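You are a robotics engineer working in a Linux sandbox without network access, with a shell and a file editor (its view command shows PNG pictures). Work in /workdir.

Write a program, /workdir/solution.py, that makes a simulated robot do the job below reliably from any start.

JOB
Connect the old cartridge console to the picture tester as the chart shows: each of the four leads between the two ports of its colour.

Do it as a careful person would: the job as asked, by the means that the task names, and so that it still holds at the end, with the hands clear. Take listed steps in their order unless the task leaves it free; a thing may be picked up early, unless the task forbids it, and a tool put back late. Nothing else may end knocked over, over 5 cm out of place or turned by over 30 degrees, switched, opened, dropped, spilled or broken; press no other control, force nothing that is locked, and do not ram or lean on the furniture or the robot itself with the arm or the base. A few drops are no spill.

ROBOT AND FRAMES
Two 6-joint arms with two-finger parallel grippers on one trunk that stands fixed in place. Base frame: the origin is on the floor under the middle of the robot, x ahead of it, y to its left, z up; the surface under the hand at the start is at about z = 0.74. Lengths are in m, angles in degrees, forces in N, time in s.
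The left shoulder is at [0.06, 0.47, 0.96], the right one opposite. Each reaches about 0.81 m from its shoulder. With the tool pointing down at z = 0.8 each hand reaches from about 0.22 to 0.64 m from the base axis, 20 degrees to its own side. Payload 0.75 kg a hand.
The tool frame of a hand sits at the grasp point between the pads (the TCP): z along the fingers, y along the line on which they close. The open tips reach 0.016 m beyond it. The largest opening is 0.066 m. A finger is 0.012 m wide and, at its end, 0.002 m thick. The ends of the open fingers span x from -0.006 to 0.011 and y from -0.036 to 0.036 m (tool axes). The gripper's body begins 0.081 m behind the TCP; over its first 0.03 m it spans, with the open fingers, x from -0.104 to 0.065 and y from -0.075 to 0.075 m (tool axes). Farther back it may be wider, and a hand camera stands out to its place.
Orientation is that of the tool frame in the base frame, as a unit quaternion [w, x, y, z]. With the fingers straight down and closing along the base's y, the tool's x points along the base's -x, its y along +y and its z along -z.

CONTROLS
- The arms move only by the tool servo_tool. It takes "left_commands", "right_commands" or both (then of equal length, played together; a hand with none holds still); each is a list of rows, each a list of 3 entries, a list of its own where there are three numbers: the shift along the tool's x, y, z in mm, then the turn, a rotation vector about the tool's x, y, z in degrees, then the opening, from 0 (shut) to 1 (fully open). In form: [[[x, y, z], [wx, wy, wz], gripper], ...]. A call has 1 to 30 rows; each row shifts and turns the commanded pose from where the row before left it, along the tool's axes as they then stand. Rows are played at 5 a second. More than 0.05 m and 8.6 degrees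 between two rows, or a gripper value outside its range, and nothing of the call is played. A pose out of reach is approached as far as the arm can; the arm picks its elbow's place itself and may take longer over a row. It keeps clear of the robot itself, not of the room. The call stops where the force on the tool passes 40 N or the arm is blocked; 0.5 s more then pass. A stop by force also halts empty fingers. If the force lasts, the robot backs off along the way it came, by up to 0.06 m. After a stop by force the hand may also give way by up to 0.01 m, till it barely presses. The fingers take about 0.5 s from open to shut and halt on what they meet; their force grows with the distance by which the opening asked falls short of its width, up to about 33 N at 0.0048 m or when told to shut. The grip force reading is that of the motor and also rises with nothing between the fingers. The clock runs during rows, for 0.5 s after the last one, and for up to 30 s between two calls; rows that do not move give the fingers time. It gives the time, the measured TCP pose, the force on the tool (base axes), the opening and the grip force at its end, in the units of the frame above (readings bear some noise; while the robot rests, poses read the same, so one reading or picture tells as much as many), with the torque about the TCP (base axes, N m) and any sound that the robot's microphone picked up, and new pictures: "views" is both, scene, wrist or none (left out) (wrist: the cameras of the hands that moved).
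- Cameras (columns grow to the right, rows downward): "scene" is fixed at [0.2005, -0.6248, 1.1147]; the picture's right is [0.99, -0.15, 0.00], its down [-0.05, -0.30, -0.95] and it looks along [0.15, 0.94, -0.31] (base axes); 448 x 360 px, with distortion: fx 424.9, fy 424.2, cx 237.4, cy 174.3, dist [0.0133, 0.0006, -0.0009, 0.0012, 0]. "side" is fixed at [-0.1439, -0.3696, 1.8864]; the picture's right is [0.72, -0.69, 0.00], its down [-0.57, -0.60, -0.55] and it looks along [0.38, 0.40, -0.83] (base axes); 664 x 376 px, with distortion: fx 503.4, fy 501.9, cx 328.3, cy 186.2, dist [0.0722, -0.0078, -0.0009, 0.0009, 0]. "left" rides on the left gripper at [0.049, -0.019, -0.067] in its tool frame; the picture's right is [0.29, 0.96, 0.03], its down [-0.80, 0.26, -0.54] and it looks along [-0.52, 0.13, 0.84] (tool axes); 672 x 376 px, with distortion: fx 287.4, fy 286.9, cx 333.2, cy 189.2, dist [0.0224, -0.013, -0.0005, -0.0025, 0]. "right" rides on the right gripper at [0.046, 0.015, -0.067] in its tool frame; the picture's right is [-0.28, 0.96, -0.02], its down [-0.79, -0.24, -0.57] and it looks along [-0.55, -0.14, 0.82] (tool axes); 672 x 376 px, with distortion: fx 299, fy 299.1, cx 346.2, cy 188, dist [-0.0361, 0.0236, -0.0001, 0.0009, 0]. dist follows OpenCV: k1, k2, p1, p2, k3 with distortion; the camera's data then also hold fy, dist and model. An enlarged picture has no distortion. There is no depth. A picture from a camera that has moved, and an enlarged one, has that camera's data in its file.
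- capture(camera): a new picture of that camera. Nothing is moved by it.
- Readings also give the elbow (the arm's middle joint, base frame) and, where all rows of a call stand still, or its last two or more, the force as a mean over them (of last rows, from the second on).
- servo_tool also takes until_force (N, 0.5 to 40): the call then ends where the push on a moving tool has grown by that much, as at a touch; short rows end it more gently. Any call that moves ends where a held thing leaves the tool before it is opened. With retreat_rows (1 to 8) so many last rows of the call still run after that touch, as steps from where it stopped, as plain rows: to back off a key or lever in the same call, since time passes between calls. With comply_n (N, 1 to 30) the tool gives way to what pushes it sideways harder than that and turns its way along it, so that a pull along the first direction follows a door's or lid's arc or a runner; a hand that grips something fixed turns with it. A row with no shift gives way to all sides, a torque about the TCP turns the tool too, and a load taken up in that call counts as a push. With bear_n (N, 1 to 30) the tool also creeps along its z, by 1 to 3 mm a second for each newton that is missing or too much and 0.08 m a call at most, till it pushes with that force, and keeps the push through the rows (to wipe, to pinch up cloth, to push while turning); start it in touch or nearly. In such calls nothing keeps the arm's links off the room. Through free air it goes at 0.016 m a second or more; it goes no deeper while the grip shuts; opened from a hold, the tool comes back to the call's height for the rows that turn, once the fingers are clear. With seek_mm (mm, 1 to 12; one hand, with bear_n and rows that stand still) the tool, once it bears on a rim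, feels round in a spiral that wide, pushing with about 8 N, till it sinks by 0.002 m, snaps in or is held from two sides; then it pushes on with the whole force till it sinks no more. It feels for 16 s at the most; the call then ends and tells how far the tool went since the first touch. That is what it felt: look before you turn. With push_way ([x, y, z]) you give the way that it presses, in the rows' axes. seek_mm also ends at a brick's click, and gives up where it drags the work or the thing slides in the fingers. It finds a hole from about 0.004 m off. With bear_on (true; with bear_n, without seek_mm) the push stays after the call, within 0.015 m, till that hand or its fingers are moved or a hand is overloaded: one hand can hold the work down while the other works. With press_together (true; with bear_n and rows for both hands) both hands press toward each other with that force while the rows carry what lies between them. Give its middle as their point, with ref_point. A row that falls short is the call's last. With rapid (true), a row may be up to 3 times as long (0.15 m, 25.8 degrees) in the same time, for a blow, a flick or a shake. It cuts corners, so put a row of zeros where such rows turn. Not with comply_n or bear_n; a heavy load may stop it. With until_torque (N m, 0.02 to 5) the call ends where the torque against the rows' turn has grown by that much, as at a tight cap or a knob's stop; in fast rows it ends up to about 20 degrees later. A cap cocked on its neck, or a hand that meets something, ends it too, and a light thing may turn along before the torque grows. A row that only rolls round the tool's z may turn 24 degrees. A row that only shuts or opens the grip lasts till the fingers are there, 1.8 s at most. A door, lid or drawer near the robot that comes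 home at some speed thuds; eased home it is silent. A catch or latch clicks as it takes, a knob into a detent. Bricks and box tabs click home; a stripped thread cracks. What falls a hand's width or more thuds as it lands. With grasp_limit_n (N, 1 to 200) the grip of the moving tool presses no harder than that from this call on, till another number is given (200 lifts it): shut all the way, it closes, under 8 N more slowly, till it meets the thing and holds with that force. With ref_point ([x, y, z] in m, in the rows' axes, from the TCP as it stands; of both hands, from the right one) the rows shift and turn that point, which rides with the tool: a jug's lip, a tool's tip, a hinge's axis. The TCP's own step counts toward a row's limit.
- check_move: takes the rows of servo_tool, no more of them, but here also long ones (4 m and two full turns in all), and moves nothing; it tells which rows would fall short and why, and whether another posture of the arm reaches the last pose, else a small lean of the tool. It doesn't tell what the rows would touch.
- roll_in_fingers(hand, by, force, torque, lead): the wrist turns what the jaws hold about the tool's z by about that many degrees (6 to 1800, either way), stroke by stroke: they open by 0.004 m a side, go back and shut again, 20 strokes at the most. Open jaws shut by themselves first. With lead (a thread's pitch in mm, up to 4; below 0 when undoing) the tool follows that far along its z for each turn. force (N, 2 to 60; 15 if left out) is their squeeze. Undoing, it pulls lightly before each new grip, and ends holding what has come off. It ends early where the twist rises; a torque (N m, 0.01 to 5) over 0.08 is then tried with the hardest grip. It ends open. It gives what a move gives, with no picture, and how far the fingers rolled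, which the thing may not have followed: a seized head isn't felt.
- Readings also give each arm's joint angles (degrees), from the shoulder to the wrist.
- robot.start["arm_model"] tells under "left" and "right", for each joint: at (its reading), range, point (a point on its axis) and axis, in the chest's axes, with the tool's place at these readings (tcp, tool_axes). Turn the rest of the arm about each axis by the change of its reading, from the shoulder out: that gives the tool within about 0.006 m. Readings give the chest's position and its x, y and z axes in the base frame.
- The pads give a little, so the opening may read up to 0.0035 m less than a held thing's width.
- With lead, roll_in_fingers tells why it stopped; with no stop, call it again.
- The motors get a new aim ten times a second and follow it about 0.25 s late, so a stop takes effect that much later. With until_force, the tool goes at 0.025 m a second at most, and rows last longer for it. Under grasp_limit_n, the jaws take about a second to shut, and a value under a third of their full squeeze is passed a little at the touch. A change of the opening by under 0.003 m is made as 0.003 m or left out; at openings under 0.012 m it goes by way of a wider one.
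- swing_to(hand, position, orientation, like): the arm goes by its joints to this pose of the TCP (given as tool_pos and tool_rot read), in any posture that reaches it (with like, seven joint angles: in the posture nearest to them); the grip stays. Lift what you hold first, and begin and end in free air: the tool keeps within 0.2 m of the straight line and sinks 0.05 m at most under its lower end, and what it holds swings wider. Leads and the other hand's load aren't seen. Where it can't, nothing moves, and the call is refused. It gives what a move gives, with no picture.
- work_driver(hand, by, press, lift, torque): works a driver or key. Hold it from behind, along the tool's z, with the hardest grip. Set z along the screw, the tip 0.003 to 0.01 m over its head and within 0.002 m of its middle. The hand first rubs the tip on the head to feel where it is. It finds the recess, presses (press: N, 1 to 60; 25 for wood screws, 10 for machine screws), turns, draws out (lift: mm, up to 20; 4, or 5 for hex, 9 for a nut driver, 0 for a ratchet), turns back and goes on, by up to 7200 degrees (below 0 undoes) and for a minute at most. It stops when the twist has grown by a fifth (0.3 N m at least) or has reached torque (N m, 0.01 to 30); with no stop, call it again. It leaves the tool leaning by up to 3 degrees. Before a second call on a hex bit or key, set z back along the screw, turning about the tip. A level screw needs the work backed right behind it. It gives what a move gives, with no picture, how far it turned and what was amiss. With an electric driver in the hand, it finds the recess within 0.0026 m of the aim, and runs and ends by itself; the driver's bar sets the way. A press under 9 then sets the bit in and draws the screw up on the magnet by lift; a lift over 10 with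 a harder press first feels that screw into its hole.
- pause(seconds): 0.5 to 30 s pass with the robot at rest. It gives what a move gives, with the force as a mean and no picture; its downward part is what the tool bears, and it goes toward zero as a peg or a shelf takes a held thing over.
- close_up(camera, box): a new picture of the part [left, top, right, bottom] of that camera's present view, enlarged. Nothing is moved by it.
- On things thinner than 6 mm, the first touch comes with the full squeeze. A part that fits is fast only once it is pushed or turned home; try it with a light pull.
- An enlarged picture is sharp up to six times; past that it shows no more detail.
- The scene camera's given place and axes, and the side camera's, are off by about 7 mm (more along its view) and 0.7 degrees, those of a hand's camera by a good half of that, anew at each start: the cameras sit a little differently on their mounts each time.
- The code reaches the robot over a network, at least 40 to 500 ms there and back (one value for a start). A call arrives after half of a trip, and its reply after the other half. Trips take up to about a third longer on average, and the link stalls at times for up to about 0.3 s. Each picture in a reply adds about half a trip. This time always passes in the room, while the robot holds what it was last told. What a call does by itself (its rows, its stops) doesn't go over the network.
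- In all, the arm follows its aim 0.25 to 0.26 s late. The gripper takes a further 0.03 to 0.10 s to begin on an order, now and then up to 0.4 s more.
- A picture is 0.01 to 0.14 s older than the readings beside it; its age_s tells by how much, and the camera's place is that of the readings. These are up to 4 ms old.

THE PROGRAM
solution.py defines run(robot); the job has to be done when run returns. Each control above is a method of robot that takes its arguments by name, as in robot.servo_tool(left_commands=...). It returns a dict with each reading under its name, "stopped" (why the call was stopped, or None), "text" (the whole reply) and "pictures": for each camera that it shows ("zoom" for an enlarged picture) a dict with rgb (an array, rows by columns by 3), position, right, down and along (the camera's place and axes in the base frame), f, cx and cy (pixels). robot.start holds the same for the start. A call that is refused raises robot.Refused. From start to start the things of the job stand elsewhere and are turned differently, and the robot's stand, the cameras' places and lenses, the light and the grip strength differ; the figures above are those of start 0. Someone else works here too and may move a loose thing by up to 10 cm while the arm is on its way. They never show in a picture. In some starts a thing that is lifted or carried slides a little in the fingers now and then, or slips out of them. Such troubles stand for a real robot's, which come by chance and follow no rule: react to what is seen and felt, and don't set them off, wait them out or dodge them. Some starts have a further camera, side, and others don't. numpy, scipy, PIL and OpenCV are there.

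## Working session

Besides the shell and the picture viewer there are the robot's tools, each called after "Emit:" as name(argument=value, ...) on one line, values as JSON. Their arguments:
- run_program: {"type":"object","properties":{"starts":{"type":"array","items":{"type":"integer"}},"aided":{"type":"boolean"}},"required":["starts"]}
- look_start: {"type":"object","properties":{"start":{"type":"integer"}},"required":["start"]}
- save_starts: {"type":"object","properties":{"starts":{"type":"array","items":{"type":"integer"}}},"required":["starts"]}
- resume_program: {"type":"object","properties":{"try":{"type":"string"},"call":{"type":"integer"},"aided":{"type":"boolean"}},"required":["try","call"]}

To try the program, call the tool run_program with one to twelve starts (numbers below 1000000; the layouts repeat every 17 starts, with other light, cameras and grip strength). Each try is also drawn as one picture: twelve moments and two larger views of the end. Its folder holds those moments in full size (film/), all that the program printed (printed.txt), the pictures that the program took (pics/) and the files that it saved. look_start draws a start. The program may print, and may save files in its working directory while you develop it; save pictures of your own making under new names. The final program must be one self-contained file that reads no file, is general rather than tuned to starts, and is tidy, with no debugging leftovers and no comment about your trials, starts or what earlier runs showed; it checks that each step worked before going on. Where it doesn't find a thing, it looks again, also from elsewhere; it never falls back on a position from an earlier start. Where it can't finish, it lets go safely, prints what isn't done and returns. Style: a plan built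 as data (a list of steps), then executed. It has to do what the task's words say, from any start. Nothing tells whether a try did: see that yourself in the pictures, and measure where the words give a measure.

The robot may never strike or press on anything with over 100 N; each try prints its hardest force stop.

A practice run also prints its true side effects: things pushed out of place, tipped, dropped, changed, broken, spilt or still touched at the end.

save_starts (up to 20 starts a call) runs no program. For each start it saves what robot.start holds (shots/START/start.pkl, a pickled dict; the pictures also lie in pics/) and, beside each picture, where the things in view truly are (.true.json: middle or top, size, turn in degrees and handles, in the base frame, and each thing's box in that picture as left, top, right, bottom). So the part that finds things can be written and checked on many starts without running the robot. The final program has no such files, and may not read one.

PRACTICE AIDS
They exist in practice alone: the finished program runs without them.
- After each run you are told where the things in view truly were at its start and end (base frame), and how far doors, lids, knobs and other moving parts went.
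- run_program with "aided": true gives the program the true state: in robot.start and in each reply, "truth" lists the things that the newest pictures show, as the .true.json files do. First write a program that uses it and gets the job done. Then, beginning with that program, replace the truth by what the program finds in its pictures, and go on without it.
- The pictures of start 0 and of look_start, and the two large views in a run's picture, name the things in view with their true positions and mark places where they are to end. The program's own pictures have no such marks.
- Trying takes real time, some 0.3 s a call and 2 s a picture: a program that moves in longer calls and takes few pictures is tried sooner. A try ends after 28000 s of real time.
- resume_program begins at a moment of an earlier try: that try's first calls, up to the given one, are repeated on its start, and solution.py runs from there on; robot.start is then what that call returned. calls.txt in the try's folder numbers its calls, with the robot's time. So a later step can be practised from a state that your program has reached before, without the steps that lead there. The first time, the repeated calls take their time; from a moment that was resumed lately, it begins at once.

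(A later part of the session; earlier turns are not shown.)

```bash
cd /workdir && ls && wc -l src/* dev/* && cat mk.sh && cat src/a_head.py
```

```text
__pycache__
an1.py
an10.py
an11.py
an12.py
an13.py
an14.py
an15.py
an2.py
an3.py
an4.py
an5.py
an6.py
an7.py
an8.py
an8b.py
an9.py
dev
dump.py
ed.py
lib.py
mk.sh
mont.py
pics
rep.py
runs
sheet.py
shots
show.py
solution.py
src
src_v1
src_v2
src_v3
src_v4
start0
t1.py
t10.py
t11.py
t12.py
t13.py
t14.py
t15.py
t16.py
t17.py
t18.py
t19.py
t2.py
t20.py
t21.py
t22.py
t23.py
t23b.py
t24.py
t25.py
t26.py
t3.py
t4.py
t5.py
t6.py
t7.py
t8.py
t9.py
v
var.sh
   201 src/a_head.py
   204 src/b_vision.py
   149 src/c_find.py
   185 src/d_hand.py
    46 src/dv.py
   414 src/e_job.py
    44 src/f_run.py
    80 src/spy.py
    81 dev/base.py
    14 dev/cont.py
    30 dev/e1.py
    25 dev/e10.py
    10 dev/e11.py
    35 dev/e12.py
    21 dev/e13.py
    23 dev/e14.py
    21 dev/e2.py
    25 dev/e3.py
    23 dev/e4.py
    37 dev/e5.py
    40 dev/e6.py
    26 dev/e7.py
    46 dev/e8.py
    57 dev/e9.py
    13 dev/f1.py
    32 dev/f10.py
    12 dev/f2.py
    20 dev/f3.py
    14 dev/f4.py
    27 dev/f5.py
    14 dev/f6.py
    10 dev/f7.py
    10 dev/f8.py
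    37 dev/f9.py
    26 dev/g1.py
    13 dev/g2.py
    15 dev/h1.py
   114 dev/vis.py
     7 dev/wrap.py
  2201 total
#!/bin/bash
cd /workdir; cat src/a_head.py src/b_vision.py src/c_find.py src/d_hand.py src/e_job.py src/f_run.py src/dv.py src/spy.py ${1:-dev/wrap.py} > solution.py; python3 -m py_compile solution.py
"""Connect the cartridge console to the picture tester with the four coloured leads.

The right hand serves the tester and the left hand the console. A hand measures fingertips, plug
and port with its own camera, so the errors of the arm's readings cancel out.
Lengths are in metres unless multiplied by MM.
"""
import re
from collections import namedtuple
from contextlib import suppress
from itertools import combinations, islice, product

import cv2
import numpy as np
from scipy.ndimage import maximum_filter1d, median_filter
from scipy.spatial.transform import Rotation

MM = 1e-3
X, Y, Z = np.eye(3)

HAND_FOR = {"tester": "right", "console": "left"}
# Ports along each front panel, in mm to the left of its middle.
PORTS = {"tester": {"white": 72, "red": 32, "yellow": -14, "black": -72},
         "console": {"black": 70, "yellow": 10, "white": -30, "red": -70}}
RING, RING_INSIDE, HOLE, BLACK_RING = 8.52 * MM, 5.38 * MM, 4.68 * MM, 9.02 * MM
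PORT_HEIGHT = 35 * MM
# Mixes of R, G and B in which each colour is brighter than its surroundings.
CHANNEL = {"red": (1, -1, 0), "yellow": (.5, .5, -1), "white": (.1, .3, .6), "black": (-.8, -.2, 0)}

# A plug's frame lies at its shoulder, with x along the metal barrel.
RADIUS = 6.03 * MM
BARREL = dict.fromkeys(CHANNEL, 7.85 * MM) | {"black": 9.55 * MM}
PLUG_WIDTH = (7.5 * MM, 11.2 * MM)       # what the gripper may read when shut on a plug
# Distances behind the shoulder, and the plug's radius there.
PROFILE = MM * np.array([[0, 27, 31, 31.5, 41], [6.03, 6.03, 5, 4.1, 2.6]])
# Edges of a fingertip in mm: their two ends, and the side on which the finger is not.
FINGER_EDGES = [((6, 2, 14), (10.8, 10.4, -8), (1, 1, 0)), ((5, 0.7, 16), (-5, 0.7, 16), (0, 0, 1)),
                ((-6.5, 1.3, 14), (-10.3, 1.3, -8), (-1, 0, 0))]

SURFACE = 0.74       # rough height of the table, good enough to aim a camera
TILT = 35            # lean of the hand over a plug, at which its camera sees the port
ABOVE_PORT = (-30, 0, 70)
MOUTH_SPOTS = [(0, -0.7), (0, -0.7), (0, -2.2), (0, 1)]      # where to try for a port's mouth, in mm from where it is seen
ROLL, TWIST = 9, 12  # degrees by which a plug is rocked to work it into its port
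PLUG_OPENING, SNUG_OPENING = 0.36, 0.21
SPRING = np.array([0.008, 0.015, 0, 0, 0, 0.25])      # how far a plug may shift and turn when it is put down
TRAVEL_HEIGHT = 0.86
STROKES, TRIES, ROUNDS = 24, 3, 2


class Setback(Exception):
    """A step did not work out and may be tried again."""


# ---------------------------------------------------------------- geometry

def unit(v):
    return v / np.linalg.norm(v, axis=-1, keepdims=True)


def rotation(vector):
    return cv2.Rodrigues(np.array(vector, float))[0]


def turn(axis, degrees):
    return rotation(axis * np.radians(degrees))


def rotation_vector(R):
    return Rotation.from_matrix(R).as_rotvec()


def angle_about(axis, a, b):
    """The turn about axis, in radians, that carries direction a to direction b."""
    return np.arctan2(axis @ np.cross(a, b), a @ b - (a @ axis) * (b @ axis))


class Pose:
    """A frame: its origin p and its axes, the columns of R."""

    def __init__(self, p=(0, 0, 0), R=np.eye(3)):
        self.p, self.R = np.array(p, float), R

    def __matmul__(self, other):
        return Pose(self.at(other.p), self.R @ other.R)

    def at(self, points):
        return self.p + np.asarray(points) @ self.R.T

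    def local(self, points):
        return (np.asarray(points) - self.p) @ self.R

    def inverse(self):
        return Pose(-self.p @ self.R, self.R.T)

    def moved(self, shift, spin=(0, 0, 0)):
        return Pose(self.p + shift, rotation(spin) @ self.R)

    def way_to(self, other):
        return np.r_[other.p - self.p, rotation_vector(other.R @ self.R.T)]

    def level(self):
        """The upright frame with the same origin and heading."""
        return Pose(self.p, rotation(Z * angle_about(Z, X, self.R[:, 0])))


class Chain:
    """Kinematics of one arm, with the elbow up. bend, 1 or -1, is the way in which the wrist is bent."""

    JOINTS = [0, 1, 3, 4, 5, 6]

    def __init__(self, model, chest):
        self.home = np.radians(model["at"])[self.JOINTS]
        self.limits = np.array(model["range"])[self.JOINTS]
        self.axes = unit(np.array(model["axis"], float)[self.JOINTS])
        self.points = np.array(model["point"])[self.JOINTS] + chest
        self.tool = Pose(model["tcp"] + chest, rotation(rotation_vector(np.transpose(model["tool_axes"]))))
        self.zero = self.posture(np.zeros(6))

    def posture(self, q):
        """The tool's pose, the joints' axes and a point on each."""
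        link, axes, points = Pose(), [], []
        for axis, point, angle in zip(self.axes, self.points, q - self.home):
            axes.append(link.R @ axis)
            points.append(link.at(point))
            R = rotation(axis * angle)
            link = link @ Pose(point - R @ point, R)
        return link @ self.tool, np.array(axes), np.array(points)

    def pose(self, q):
        return self.posture(q)[0]

    def jacobian(self, q, point):
        """Shift and turn of a point of the tool for each radian of each joint."""
        tool, axes, points = self.posture(q)
        return np.c_[np.cross(axes, tool.at(point) - points), axes].T

    def joints(self, pose, bend):
        """Joint angles for a pose; beyond reach, those of the stretched arm."""
        tool, axes, (base, shoulder, elbow, _, wrist, _) = self.zero
        goal = pose.at(tool.local(wrist))
        q = np.zeros(6)
        q[0] = angle_about(axes[0], wrist - base, goal - base)
        span = rotation(-axes[0] * q[0]) @ (goal - base) + base - shoulder
        upper, fore = elbow - shoulder, wrist - elbow
        cosine = (span @ span - upper @ upper - fore @ fore) / (2 * np.linalg.norm(upper) * np.linalg.norm(fore))
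        q[2] = np.arccos(np.clip(cosine, -1, 1)) - angle_about(axes[2], upper, fore)
        q[1] = angle_about(axes[1], upper + rotation(axes[2] * q[2]) @ fore, span)
        rest = pose.R @ tool.R.T
        for axis, angle in zip(axes[:3], q):
            rest = rotation(-axis * angle) @ rest
        q[4] = bend * np.arccos(np.clip(axes[5] @ rest @ axes[5], -1, 1))
        q[3] = angle_about(axes[3], rotation(axes[4] * q[4]) @ axes[5], rest @ axes[5])
        rest = rotation(-axes[4] * q[4]) @ rotation(-axes[3] * q[3]) @ rest
        q[5] = angle_about(axes[5], axes[4], rest @ axes[4])
        return q

    def leeway(self, way, bends=(1, -1)):
        """Degrees left, on a way through poses, to a joint's limit, a straight elbow or a straight wrist."""
        def left(bend):
            q = np.degrees(np.unwrap([self.joints(pose, bend) for pose in way], axis=0))
            room = np.minimum(q - self.limits[:, 0], self.limits[:, 1] - q)
            room[:, [3, 5]] *= np.abs(np.sin(np.radians(q[:, [4]])))
            return min(room.min(), q[:, 2].min() - 20, np.abs(q[:, 4]).min() - 6)
        return max(map(left, bends))


# Boxes round the parts of a hand in the tool frame: three for the fingers, then rail, camera, motor and wrist.
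HAND_BOXES = MM * np.array([[(-6, -15, -15), (6, 15, 16)], [(-17, -26, -45), (17, 26, -15)],
                            [(-27, -38, -67), (27, 38, -45)], [(-30, -76, -95), (30, 76, -67)],
                            [(30, -30, -105), (69, 30, -64)], [(-108, -25, -130), (-30, 25, -92)],
                            [(-35, -40, -240), (35, 40, -95)]])
HAND_POINTS = np.array([point for box in HAND_BOXES for point in
                        product(*(np.linspace(low, high, int((high - low) / 0.04) + 2) for low, high in box.T))])
FINGERTIP = Z * 16 * MM
ROBOT_PLATE = np.array([[(-1, -1, 0), (0.18, 1, 0.838)]])
# Boxes in the frame of a device's panel: its body first, then the chart behind it and the cartridge.
CHART = [(160, -110, -100), (300, 110, 250)]
BOXES = {"tester": MM * np.array([[(0, -107, -100), (103, 107, 48)], CHART]),
         "console": MM * np.array([[(0, -107, -100), (103, 107, 27)], CHART, [(66, -49, 0), (82, 49, 57)]])}
PLUG_BOX = MM * np.array([[(-45, -3, -100), (0, 3, 3)]])


def distance(points, boxes):
    """The least distance between points and boxes, negative if a point is inside."""
    beyond = np.maximum(boxes[:, :1] - points, points - boxes[:, 1:])
    return np.min(np.linalg.norm(np.maximum(beyond, 0), axis=-1) + np.minimum(beyond.max(-1), 0))


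def facing(heading, tilt):
    """The tool's axes with its camera side toward the heading and its fingers tilted that way."""
    return turn(Z, heading) @ turn(Y, -tilt) @ turn(X, 180)


def grip_pose(tilt, roll=0, flip=0):
    """The tool's pose in the frame of a plug that it takes from the table."""
    R = facing(0, tilt) @ turn(Z, flip)
    corners = MM * np.array([[-6, 0, 16], [6, 0, 16]]) @ R.T
    place = [-12 * MM - corners[:, 0].max(), 0, -RADIUS - corners[:, 2].min()]
    return Pose(R=turn(X, roll)) @ Pose(place, R)
```

```bash
cd /workdir && cat src/d_hand.py
```

```text
# ---------------------------------------------------------------- moving a hand

def raised(pose):
    """The pose, lifted if need be till the gripper clears the devices and the robot's plate."""
    return pose.moved(Z * max(0, TRAVEL_HEIGHT - pose.at(HAND_POINTS)[:, 2].min()))


class Hand:
    """One arm with its gripper and camera. aim is the commanded pose, pose the measured one."""

    STIFFNESS = np.array([64, 240, 250, 62, 110, 8])                # N m / rad
    PLAY = np.radians([0.15, 0.55, 0.35, 0.2, 0.2, 0.2])            # lag of a joint from friction

    def __init__(self, robot, side):
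        self.robot, self.side = robot, side
        self.outward = 1 if side == "left" else -1
        self.chain = Chain(robot.start["arm_model"][side], np.array(robot.start["chest position"]))
        self.mount = np.zeros(3)
        self.opening = 1.0
        self.sounds = ""
        self.lag = np.zeros(6)
        self.read(robot.start)
        self.aim = self.pose
        self.view = Picture(robot.start["pictures"][side], self.mount)
        self.view.camera = self.pose.inverse() @ self.view.camera

    def read(self, reply):
        w, *xyz = reply[self.side + "_tool_rot"]
        self.pose = Pose(reply[self.side + "_tool_pos"], Rotation.from_quat([*xyz, w]).as_matrix())
        self.q = np.radians(reply[self.side + "_joint angles"])[Chain.JOINTS]
        self.force = np.array(reply[self.side + "_contact_force"])
        self.width = reply[self.side + "_gripper_width"]
        self.sounds += str(reply.get("heard") or "")

    def bend(self):
        return np.copysign(1, self.q[4])

    def aimed_joints(self):
        return self.chain.joints(self.aim, self.bend())

    def play(self, poses):
        """Pass through the poses, one row each."""
        for first in range(0, len(poses), 30):
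            rows = []
            for pose in poses[first:first + 30]:
                step = self.aim.inverse() @ pose
                shift, spin = np.round(step.p / MM, 1), np.round(np.degrees(rotation_vector(step.R)), 2)
                rows.append([shift.tolist(), spin.tolist(), self.opening])
                before = self.aimed_joints()
                self.aim = self.aim @ Pose(shift * MM, rotation(np.radians(spin)))
                self.lag = np.clip(self.lag + self.aimed_joints() - before, -self.PLAY, self.PLAY)
            reply = self.robot.servo_tool(**{self.side + "_commands": rows})
            self.read(reply)
            if reply["stopped"]:
                self.aim = self.pose
                raise Setback(reply["stopped"])
            if any(float(gap) > 0.01 for gap in re.findall(r"short by ([\d.]+) m", reply["text"])):
                raise Setback(f"the {self.side} arm cannot get there")

    def glide(self, goal, pace=0.025, rest=0):
        way = self.aim.way_to(goal)
        count = int(max(np.linalg.norm(way[:3]) / pace, np.linalg.norm(way[3:]) / 0.12)) + 1
        self.play([self.aim.moved(*np.split(way * (i + 1) / count, 2)) for i in range(count)] + [goal] * rest)

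    def reaches(self, goal, *then, bends=(1, -1)):
        return self.chain.leeway([raised(goal), goal, *then], bends) > 6

    def swing_to(self, q):
        """Go to these joint angles, or above where they lead."""
        pose = raised(self.chain.pose(q))
        *xyz, w = Rotation.from_matrix(pose.R).as_quat().tolist()
        reply = self.robot.swing_to(hand=self.side, position=pose.p.tolist(), orientation=[w, *xyz],
                                    like=np.insert(np.degrees(q), 2, 0).tolist())
        self.lag = np.clip(q - self.q, -self.PLAY, self.PLAY)
        self.read(reply)
        self.aim = self.pose if reply["stopped"] else pose
        if reply["stopped"]:
            raise Setback(reply["stopped"])

    def travel(self, goal, *then):
        """Go up, across and down, in a posture from which the poses that follow can be reached."""
        # Bending the wrist the other way would swing a held plug wide and drag its lead.
        usual, enough = (1, 6) if self.opening else (self.bend(), 0)
        bend = max((usual, -usual), key=lambda bend: min(enough, self.chain.leeway([raised(goal), goal, *then], [bend])))
        if raised(self.aim).p[2] > self.aim.p[2] + 0.005:
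            self.glide(raised(self.aim))
        end = self.chain.joints(raised(goal), bend)
        for q in np.linspace(self.q, end, int(np.abs(end - self.q)[:5].max() / 0.6) + 2)[1:-1]:
            with suppress(self.robot.Refused):
                self.swing_to(q)
        self.swing_to(end)
        if self.aim.p[2] > goal.p[2] + 0.002:
            self.glide(goal)

    def nudge(self, point, way):
        """Shift and turn a point of the tool by a little, taking up the joints' play."""
        q = self.aimed_joints()
        weights = np.repeat([1 / (0.15 * MM), 1 / np.radians(0.7)], 3)
        J = self.chain.jacobian(q, point) * weights[:, None]
        step = np.linalg.solve(J.T @ J + np.diag(0.02 / self.PLAY ** 2), J.T @ (way * weights))
        step += (np.sign(step) * self.PLAY - self.lag) * np.minimum(1, np.abs(step) / np.radians(0.1))
        end = np.clip(q + step, *np.radians(self.chain.limits + (0.5, -0.5)).T)
        self.glide(self.aim.moved(*np.split(self.chain.pose(q).way_to(self.chain.pose(end)), 2)))

    def give(self, point, force):
        """How far the soft joints let a point of the tool yield to a force."""
        J = self.chain.jacobian(self.q, point)[:3]
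        return J / self.STIFFNESS @ J.T @ force

    def rock(self, point, shift, spin, swing):
        """Shift and turn a point of the tool by a little, then swing to and fro about it (tool axes, degrees)."""
        middle = (self.aim @ Pose(point)).moved(shift, spin)
        self.play([middle @ Pose(R=turn(swing, np.sin(phase))) @ Pose(-point)
                   for phase in np.linspace(0, 6 * np.pi, 25)])

    def settle(self, goal, part=Pose(), within=2 * MM, tries=5):
        """Bring a part of the tool to the goal by the readings; within may differ along the goal's axes."""
        for _ in range(tries):
            way = (self.pose @ part).way_to(goal)
            if np.linalg.norm(way[:3] @ goal.R / within) < 1 and np.linalg.norm(way[3:]) < np.radians(1.5):
                return
            self.nudge(part.p, way)

    def touch_down(self, goal, up=Z, above=0.014):
        """Sink toward the goal, whose height is in doubt, till the fingers meet something. Gives the goal as felt."""
        def at_height(height):
            return goal.moved(up / up[2] * (height - goal.p[2]))

        self.settle(goal.moved(up * above))
        forces = [self.force[2]]
        while self.pose.p[2] > goal.p[2] - 0.028 and len(forces) < 25:
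            before = self.pose.p[2]
            self.nudge(np.zeros(3), self.pose.way_to(at_height(before - 3 * MM)))
            forces.append(self.force[2])
            say('     sink', mm(self.pose.p - goal.p), ff(self.force, 0))  #DEV
            if forces[-1] > min(forces) + (7 if before - self.pose.p[2] < 1.2 * MM else 12):
                return at_height(self.pose.p[2])
        raise Setback("the fingers do not meet anything")

    def holds_plug(self):
        return PLUG_WIDTH[0] < self.width < PLUG_WIDTH[1]

    def grip(self, opening):
        self.opening = opening
        self.play([self.aim])

    def shoot(self, points=None):
        """A picture, enlarged to show just these points."""
        low, high = np.zeros(2), self.view.size
        if points is not None:
            pixels = self.view.project(self.pose.local(points))
            low = np.clip(pixels.min(0), 0, self.view.size - 64)
            high = np.clip(pixels.max(0), low + 64, self.view.size)
        reply = self.robot.close_up(camera=self.side, box=[int(value) for value in (*low, *high)])
        return Picture(reply["pictures"]["zoom"], self.mount)

    def look(self, points=None):
        picture = self.shoot(points)
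        for finger in finger_hulls(self.width):
            picture.hide(self.pose.at(finger))
        return picture

    def calibrate(self):
        """Tell from the fingertips how the camera sits on its bracket."""
        picture = self.shoot()
        fingers = find_fingers(picture, self.pose, self.width)
        if fingers:
            self.mount = (self.pose.p - fingers.p) @ picture.camera.R
            self.view.camera.p = self.view.camera.at(self.mount)

    def watch(self, point, distance, heading, tilt):
        """Go where the camera has the point between the fingertips, leaning as nearly so as it can."""
        spot = self.view.camera.p + unit(15 * MM * (X + Z) - self.view.camera.p) * distance
        for less, swerve in product((0, 10, 20, 30), (0, 25, -25, 50, -50)):
            pose = raised(Pose(point, facing(heading + swerve, tilt - less)) @ Pose(-spot))
            if self.reaches(pose):
                return self.travel(pose)
        raise Setback("no place to look from")

    def park(self):
        place = Pose([0.34, 0.52 * self.outward, 0.98], facing(90 * self.outward, 0))
        if np.linalg.norm(self.aim.way_to(place)) > 0.01:
            self.travel(place)
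```

```bash
cd /workdir && sed -n 1,420p src/e_job.py
```

```text
# ---------------------------------------------------------------- the job

def way_down(goal):
    """The poses by which a hand comes down on a lying plug and keeps it in view."""
    return [(goal @ Pose(Z * -back)).moved(Z * up) for back, up in ((0.04, 0.03), (0.02, 0.01), (0, -0.01))]


class Station:
    """One device, the hand that serves it, and what is known of its four plugs."""

    def __init__(self, robot, device):
        self.device = device
        self.hand = Hand(robot, HAND_FOR[device])
        self.other = None
        self.panel = None
        self.lying = {}          # colour: where the plug was last seen on the table
        self.seated = set()
        self.carried = None      # the colour of the plug last taken
        self.held = None         # the held plug in the tool frame

    def port(self, colour):
        return self.panel @ Pose(Y * PORTS[self.device][colour] * MM)

    def lying_height(self):
        return self.panel.p[2] - PORT_HEIGHT + RADIUS

    # ------------------------------------------------------------ looking

    def see_panel(self, guess, reach):
        picture = self.hand.look()
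        if self.held:
            picture.hide((self.hand.pose @ self.held).at(plug_hull(0.04)))
        panel = find_panel(picture, self.device, self.seated, guess, reach)
        note('panel', self, picture, panel)  #DEV
        self.panel = panel or self.panel
        return panel

    def seek_panel(self):
        hand = self.hand
        middle = self.panel.p if self.panel else np.array([0.44, 0.16 * hand.outward, SURFACE + PORT_HEIGHT])
        for ahead, aside in ((0, 0), (0.03, 0.12), (0.03, -0.12), (0.1, 0), (-0.06, 0)):
            guess = Pose(middle + (ahead, aside * hand.outward, 0))
            hand.watch(guess.p, 0.28, 0, 60)
            if not hand.mount.any() and not self.held:
                hand.calibrate()
            if hand.mount.any() and self.see_panel(guess, 0.17):
                hand.watch(self.panel.at(X * -0.025), 0.18, 0, 50)
                if self.see_panel(self.panel, 0.04):
                    return
        raise Setback(f"the {self.device} is not to be seen")

    def look_at_table(self):
        """A picture in which the devices and the plugs in them are disregarded."""
        picture = self.hand.look()
        for station in (self, self.other):
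            picture.hide(station.panel.level().at(list(product((0.012, 0.25), (-0.095, 0.095), (-0.03, 0.045)))))
            for colour in station.seated:
                picture.hide(station.port(colour).at(list(product((-0.04, 0), (-0.012, 0.012), (0,)))))
        return picture

    def survey(self, colours):
        """Look for plugs from above, from more places if need be. Gives the last picture."""
        hand, missing = self.hand, set(colours)
        places = [(*self.lying[colour].p[:2], 0.27) for colour in colours if colour in self.lying]
        places += [(self.panel.p[0] + ahead, self.panel.p[1] + aside * hand.outward, 0.32)
                   for ahead, aside in ((-0.1, 0.13), (-0.1, 0.25), (-0.1, 0), (-0.18, 0.1), (-0.02, 0.2))]
        for *place, distance in places:
            centre = np.r_[place, self.lying_height()]
            hand.watch(centre, distance, 90 * hand.outward, 25)
            picture = self.look_at_table()
            for colour in sorted(missing):
                plug = find_plug(picture, colour, centre, 0.16)
                note('survey', self, picture, plug, colour)  #DEV
                if plug:
                    self.lying[colour] = plug.level()
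                    missing.remove(colour)
            if not missing:
                return picture
        raise Setback(f"no {' or '.join(sorted(missing))} plug is to be seen")

    def see_lying(self, colour, reach):
        plug = self.lying[colour]
        picture = self.look_at_table()
        plug = find_plug(picture, colour, plug.p, reach, 1.05)
        note('lying', self, picture, plug, colour)  #DEV
        if not plug:
            raise Setback("the plug is not where it was")
        self.lying[colour] = plug.level()
        return self.lying[colour], picture

    def see_held(self, colour):
        """Measure how the plug sits in the fingers."""
        hand = self.hand
        guess = hand.pose @ self.held
        picture = hand.look(guess.at(list(product((-0.016, 0.014), (-0.016, 0.016), (0,)))))
        plug = find_held(picture, colour, guess)
        note('held', self, picture, DBG['best'], colour)  #DEV
        if plug:
            self.held = hand.pose.inverse() @ plug
        return plug

    def see_port(self, colour):
        """Measure the panel again from close by."""
        hand, outline = self.hand, panel_outline(self.device, self.seated)
        picture = hand.look(self.port(colour).at(list(product((-0.015, 0.01), (-0.075, 0.075), (0,)))))
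        picture.hide((hand.pose @ self.held).at(plug_hull(0.04)))
        fits = []
        for reach, steps in ((6 * MM, np.arange(-1, 2)), (15 * MM, np.arange(-3, 4))):
            start = search(picture, outline, self.panel, reach, 1 + 0.04 * steps, 2 * steps)
            fits.append(refine(picture, outline, start, self.panel, np.full(6, 0.01)))
            note('port', self, picture, fits[-1], colour)  #DEV
            if fits[-1].share > 0.7:
                break
        best = max(fits, key=lambda fit: fit.count)
        if best.share > 0.5 and best.count > 30:
            self.panel = best.pose
        elif not self.see_panel(self.panel, 0.03):
            raise Setback("the port is not where it was")

    # ------------------------------------------------------------ taking a plug

    def room(self, points):
        """The distance of points from the device and the plugs in it."""
        plugs = [PLUG_BOX + Y * PORTS[self.device][colour] * MM for colour in self.seated]
        return distance(self.panel.level().local(points), np.vstack([BOXES[self.device], *plugs]))

    def clearance(self, pose):
        points = pose.at(HAND_POINTS)
        return min(distance(points, ROBOT_PLATE) + 0.015, self.room(points), self.other.room(points))

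    def working_grip(self, plug, margin):
        """A grip on a lying plug in which it can go straight to its port, if there is room for one."""
        for room, roll in product((max(margin, 0.018), margin), (0, 8, -8, 14, -14)):
            grip = grip_pose(TILT, roll)
            if self.clearance(plug @ grip) > room and self.hand.reaches(*way_down(plug @ grip), bends=[1]):
                return grip
        return None

    def any_grip(self, plug):
        """The grip with the most room round it."""
        options = []
        for tilt, roll, flip in product((0, 15, -15, 30, -30), (0, 8, -8, 16, -16, 24, -24, 30, -30), (0, 180)):
            grip = grip_pose(tilt, roll, flip)
            room = min(self.clearance(plug @ grip), 0.02) / MM
            options.append((room - 0.3 * abs(roll) - 0.1 * abs(tilt) - flip / 90, room, grip))
        for _, room, grip in sorted(options, key=lambda option: -option[0]):
            if room > -5 and self.hand.reaches(*way_down(plug @ grip)):
                return grip
        raise Setback("there is no room to grip the plug")

    def take(self, colour, grip):
        hand = self.hand
        hand.travel(*way_down(self.lying[colour] @ grip))
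        plug, _ = self.see_lying(colour, 0.04)
        hand.settle(way_down(plug @ grip)[1], within=4 * MM)
        plug, picture = self.see_lying(colour, 0.015)
        goal = plug @ grip
        up = np.cross(plug.R[:, 0], goal.R[:, 1])
        up, slant = up * np.sign(up[2]), abs(goal.R[2, 1])
        hand.grip(PLUG_OPENING)
        goal = hand.touch_down(goal, up)
        right, left = leads_beside(picture, colour, plug)
        say('  fingers', right, left)  #DEV
        if right or left or slant > 0.16:
            # Close in above any lead alongside, push the plug away from it, and sink again along the plug's sides.
            rise = (7.5 - 12 * slant) * MM
            hand.settle(goal.moved(up * rise), within=1.2 * MM)
            hand.grip(SNUG_OPENING)
            hand.touch_down(goal.moved(plug.R[:, 1] * (right - left) * 4 * MM), up, rise)
        hand.glide(hand.aim.moved(hand.give(FINGERTIP, hand.force * max(0, 0.4 - 1.2 * slant))))
        note('down', self, plug @ grip, grip, colour)  #DEV
        hand.grip(0)
        note('shut', self)  #DEV
        if not hand.holds_plug():
            raise Setback("the fingers did not close on the plug alone")
        self.carried, self.held = colour, grip.inverse()
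        hand.glide(hand.pose.moved(Z * 0.05 - plug.R[:, 0] * 0.01))

    def set_aside(self, colour, picture, margin):
        """Move a plug to a bare part of the table where there is room for a working grip."""
        grip = self.any_grip(self.lying[colour])
        self.take(colour, grip)
        plug = self.lying[colour]
        far = self.other.port(colour) if colour in self.other.seated else self.other.lying.get(colour, self.other.panel)
        slack = max(0.55, np.linalg.norm(plug.p - far.p) - 0.01)

        def cost(option):
            place, clutter = option
            way = plug.way_to(place)
            drag = max(0, np.linalg.norm(place.p - far.p) - slack)
            return 2 * clutter + np.linalg.norm(way[:3]) + 0.15 * abs(way[5]) + 2 * drag

        for place, clutter in sorted(bare_places(picture, colour, plug.p), key=cost):
            # The stiff lead takes the plug part of the way back.
            sprung = place.moved(*np.split(np.clip(place.way_to(plug) / 2, -SPRING, SPRING), 2))
            if (self.clearance(place @ grip) > 0.015 and all(self.working_grip(pose, margin) for pose in (place, sprung))
                    and self.hand.reaches(*way_down(place @ grip), bends=[self.hand.bend()])):
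                break
        else:
            raise Setback("there is no bare place for the plug")
        note('lay', self, picture, place, colour, clutter)  #DEV
        self.lying[colour] = place
        self.put_down(place)

    def put_down(self, place):
        goal = place @ self.held.inverse()
        self.hand.travel(*way_down(goal)[1:])
        self.hand.touch_down(goal)
        self.let_go()

    def let_go(self):
        hand = self.hand
        hand.glide(hand.pose)
        hand.grip(max(hand.opening, PLUG_OPENING))
        self.held = None
        hand.glide(hand.pose @ Pose(Z * -0.02))
        hand.glide(raised(hand.aim))
        hand.grip(1.0)

    def withdraw(self):
        if self.hand.opening < 1:
            self.let_go()
        self.hand.park()

    def fetch(self, colour):
        """Get the plug into a working grip, moving it to a better place first if need be."""
        for needed, wanted in ((0.018, 0.022), (0.012, 0.03), (0.006, 0.04)):
            picture = self.survey([colour])
            grip = self.working_grip(self.lying[colour], needed)
            if grip:
                return self.take(colour, grip)
            self.set_aside(colour, picture, wanted)
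        raise Setback("the plug does not stay where it can be gripped")

    # ------------------------------------------------------------ plugging it in

    def way_in(self, colour, roll):
        """The poses by which the hand brings a plug to its port."""
        return [self.port(colour).level() @ Pose(R=turn(X, roll)) @ Pose(np.multiply(offset, MM)) @ grip_pose(TILT)
                for offset in (ABOVE_PORT, (-20, 0, 0), (10, 0, 0))]

    def best_roll(self, colour):
        """The roll about the plug that suits the arm and keeps the hand off the robot's plate."""
        def margin(roll):
            way = self.way_in(colour, roll)
            room = distance(way[1].at(HAND_POINTS), ROBOT_PLATE) / MM
            return min(self.hand.chain.leeway([raised(way[0]), *way], [1]), 20) + min(room, 5) - abs(roll) / 4
        return max((0, 15, -15, 25, -25, 35, -35), key=margin)

    def tip(self, colour):
        return self.held @ Pose(X * BARREL[colour])

    def offset(self, colour):
        """The plug's tip as seen from the mouth of its port."""
        return self.port(colour).local((self.hand.pose @ self.tip(colour)).p)

    def line_up(self, colour, offset, roll):
        """The pose of the plug's tip at an offset in mm from its port."""
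        return self.port(colour) @ Pose(np.multiply(offset, MM), turn(X, roll))

    def present(self, colour, roll):
        """Bring the plug above its port, and see that both are as expected."""
        self.hand.travel(*self.way_in(colour, roll))
        if not self.see_panel(self.panel, 0.12):
            self.seek_panel()
            self.hand.travel(*self.way_in(colour, roll))
            self.see_panel(self.panel, 0.03)
        if not self.see_held(colour):
            self.hand.settle(self.line_up(colour, (-35, 0, 35), roll), self.tip(colour), 5 * MM)
            if not self.see_held(colour):
                raise Setback("the plug does not sit right in the fingers")
        note('roll', self, roll)  #DEV

    def steer(self, colour, spot, roll):
        """Move the tip forward till it presses lightly, and over the panel toward a spot, in mm from the port."""
        hand, tip = self.hand, self.tip(colour)
        for _ in range(8):
            depth, *across = self.offset(colour) / MM
            push, near = -hand.force @ self.panel.R[:, 0], np.linalg.norm(across - spot) < 0.8
            if depth > 2.5 or near and push > 6 and depth > -1.5:
                break
            ahead = max(np.clip(((8 if near else 4) - push) / 3, -1, 1.5), -1.5 - depth)
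            hand.nudge(tip.p, (hand.pose @ tip).way_to(self.line_up(colour, (depth + ahead, *spot), roll)))
            note('steer', self, colour)  #DEV

    def enter(self, colour, spot, roll):
        """Get the tip into the port, or onto the spot where its mouth is taken to be."""
        self.hand.settle(self.line_up(colour, (-4, *spot), roll), self.tip(colour), MM * np.array([3, 1.2, 1.2]))
        self.see_port(colour)
        for _ in range(4):
            self.steer(colour, spot, roll)
            self.see_held(colour)
            self.see_port(colour)
            depth, *across = self.offset(colour) / MM
            if depth > 0.9 or depth > -0.3 and np.linalg.norm(across - spot) < 1:
                return True
        return False

    def regrip(self, colour):
        """Take a fresh hold of a plug that sticks in its port."""
        hand, port = self.hand, self.port(colour)
        roll = np.degrees(angle_about(port.R[:, 0], port.R[:, 1], hand.pose.R[:, 1]))
        plug = self.line_up(colour, ((self.depth - BARREL[colour]) / MM, 0, 0), roll)
        grip = grip_pose(TILT).moved(Z * -2 * MM)
        hand.glide(hand.pose)
        hand.grip(PLUG_OPENING)
        hand.settle(plug @ grip, within=1.2 * MM)
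        hand.grip(0)
        note('regrip', self, hand.width)  #DEV
        self.held = grip.inverse()
        if not (hand.holds_plug() and self.see_held(colour)):
            raise Setback("the plug has slipped out of the fingers")

    def swing(self, colour):
        """How to rock the plug: gently with the wrist at the mouth, then about its own axis if the arm can."""
        hand, depth = self.hand, self.offset(colour)[0]
        twist = self.held.R[:, 0] * TWIST
        way = [hand.aim @ Pose(R=turn(twist, part)) for part in (-1, -0.5, 0, 0.5, 1)]
        if depth > 3 * MM and hand.chain.leeway(way, [hand.bend()]) > 4:
            return twist
        return Z * ROLL * (1 if depth > 2 * MM else 0.6)

    def wiggle(self, colour, sense):
        """Work the plug in (sense 1) or out (-1), as a plain push would shove the device. Yields after each stroke."""
        hand, pushes, before = self.hand, [], self.port(colour)
        first, self.depth = self.held.local(FINGERTIP)[2] / MM, self.offset(colour)[0]
        for stroke in range(STROKES):
            axis, pads = self.panel.R[:, 0], hand.pose.R[:, 1]
            pivot = self.tip(colour).at(X * -self.offset(colour)[0] / 2)
            slid, before = sense * before.local(self.port(colour).p)[0] > MM, self.port(colour)
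            pushes.append(-sense * hand.force @ axis)
            more = 0 if slid else np.clip((7 + 0.4 * stroke - np.mean(pushes[-2:])) / 2, 0, 1.2)
            shift = hand.give(pivot, axis * sense * more)
            shift /= max(1, np.linalg.norm(shift) / (2.5 * MM))
            # The plug pivots about the line of the pads, so a shift of the hand straightens it that way.
            askew = np.cross((hand.pose @ self.held).R[:, 0], axis)
            shift += np.cross(axis, pads) * np.clip(askew @ pads, -0.12, 0.12) * 13 * MM
            with suppress(Setback):
                hand.rock(pivot, shift, (askew - pads * (askew @ pads)) / 2, self.swing(colour) * (-1) ** stroke)
            note('push %d' % stroke, self, colour, tdev(SPY[0], self.device))  #DEV
            if sense > 0 and "snap" in hand.sounds:
                return
            self.see_held(colour)
            self.see_port(colour)
            if hand.holds_plug():
                self.depth = self.offset(colour)[0]
            ahead, _, above = self.held.local(FINGERTIP) / MM
            if not hand.holds_plug() or self.depth > 4.5 * MM and (ahead > -8 or above > max(first, 0) + 3):
                self.regrip(colour)
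            yield stroke

    def push_home(self, colour, spot):
        """Tells whether the plug snapped home."""
        for stroke in self.wiggle(colour, 1):
            depth, *across = self.offset(colour) / MM
            if depth < 2 and stroke > 5 or np.linalg.norm(across - spot) > max(1.7, 1 + depth):
                break
        return "snap" in self.hand.sounds

    def back_out(self, colour):
        if np.linalg.norm(self.offset(colour)) < 0.02:
            if self.offset(colour)[0] > 2.5 * MM:
                for _ in self.wiggle(colour, -1):
                    if self.offset(colour)[0] < 2.5 * MM:
                        break
            self.hand.glide(self.hand.aim.moved(self.panel.R[:, 0] * -0.025), 4 * MM)

    def plug_in(self, colour, roll):
        self.hand.sounds = ""
        for spot in np.array(MOUTH_SPOTS):
            self.hand.settle(self.line_up(colour, (-12, 0, 3), roll), self.tip(colour), 3 * MM)
            self.see_held(colour)
            self.see_port(colour)
            if self.enter(colour, spot, roll) and self.push_home(colour, spot):
                return
            self.back_out(colour)
        raise Setback("the plug does not snap in")

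    def connect(self, colour):
        if colour not in self.seated:
            self.other.hand.park()
            self.fetch(colour)
            roll = self.best_roll(colour)
            self.present(colour, roll)
            self.plug_in(colour, roll)
            note('seated', self, colour, tdev(SPY[0], self.device))  #DEV
            self.seated.add(colour)
            self.let_go()

    # ------------------------------------------------------------ the other steps of the plan

    def explore(self):
        self.other.hand.park()
        self.seek_panel()

    def count_plugs(self):
        self.other.hand.park()
        self.survey(set(CHANNEL) - self.seated)

    def inspect(self):
        """See whether a plug has come out again."""
        self.explore()
        picture = self.hand.look()
        self.seated -= {colour for colour in self.seated if port_is_empty(picture, self.device, self.panel, colour)}
        say('  inspect', self.seated)  #DEV

    def recover(self):
        """Put a held plug back where it lay, get the hand clear and see where the device is."""
        steps = [(self.withdraw,), (self.seek_panel,)]
        if self.held and self.hand.width > PLUG_WIDTH[0]:
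            steps[:0] = [(self.back_out, self.carried), (self.put_down, self.lying[self.carried])]
        for action, *arguments in steps:
            with suppress(Setback, self.hand.robot.Refused):
                action(*arguments)
```

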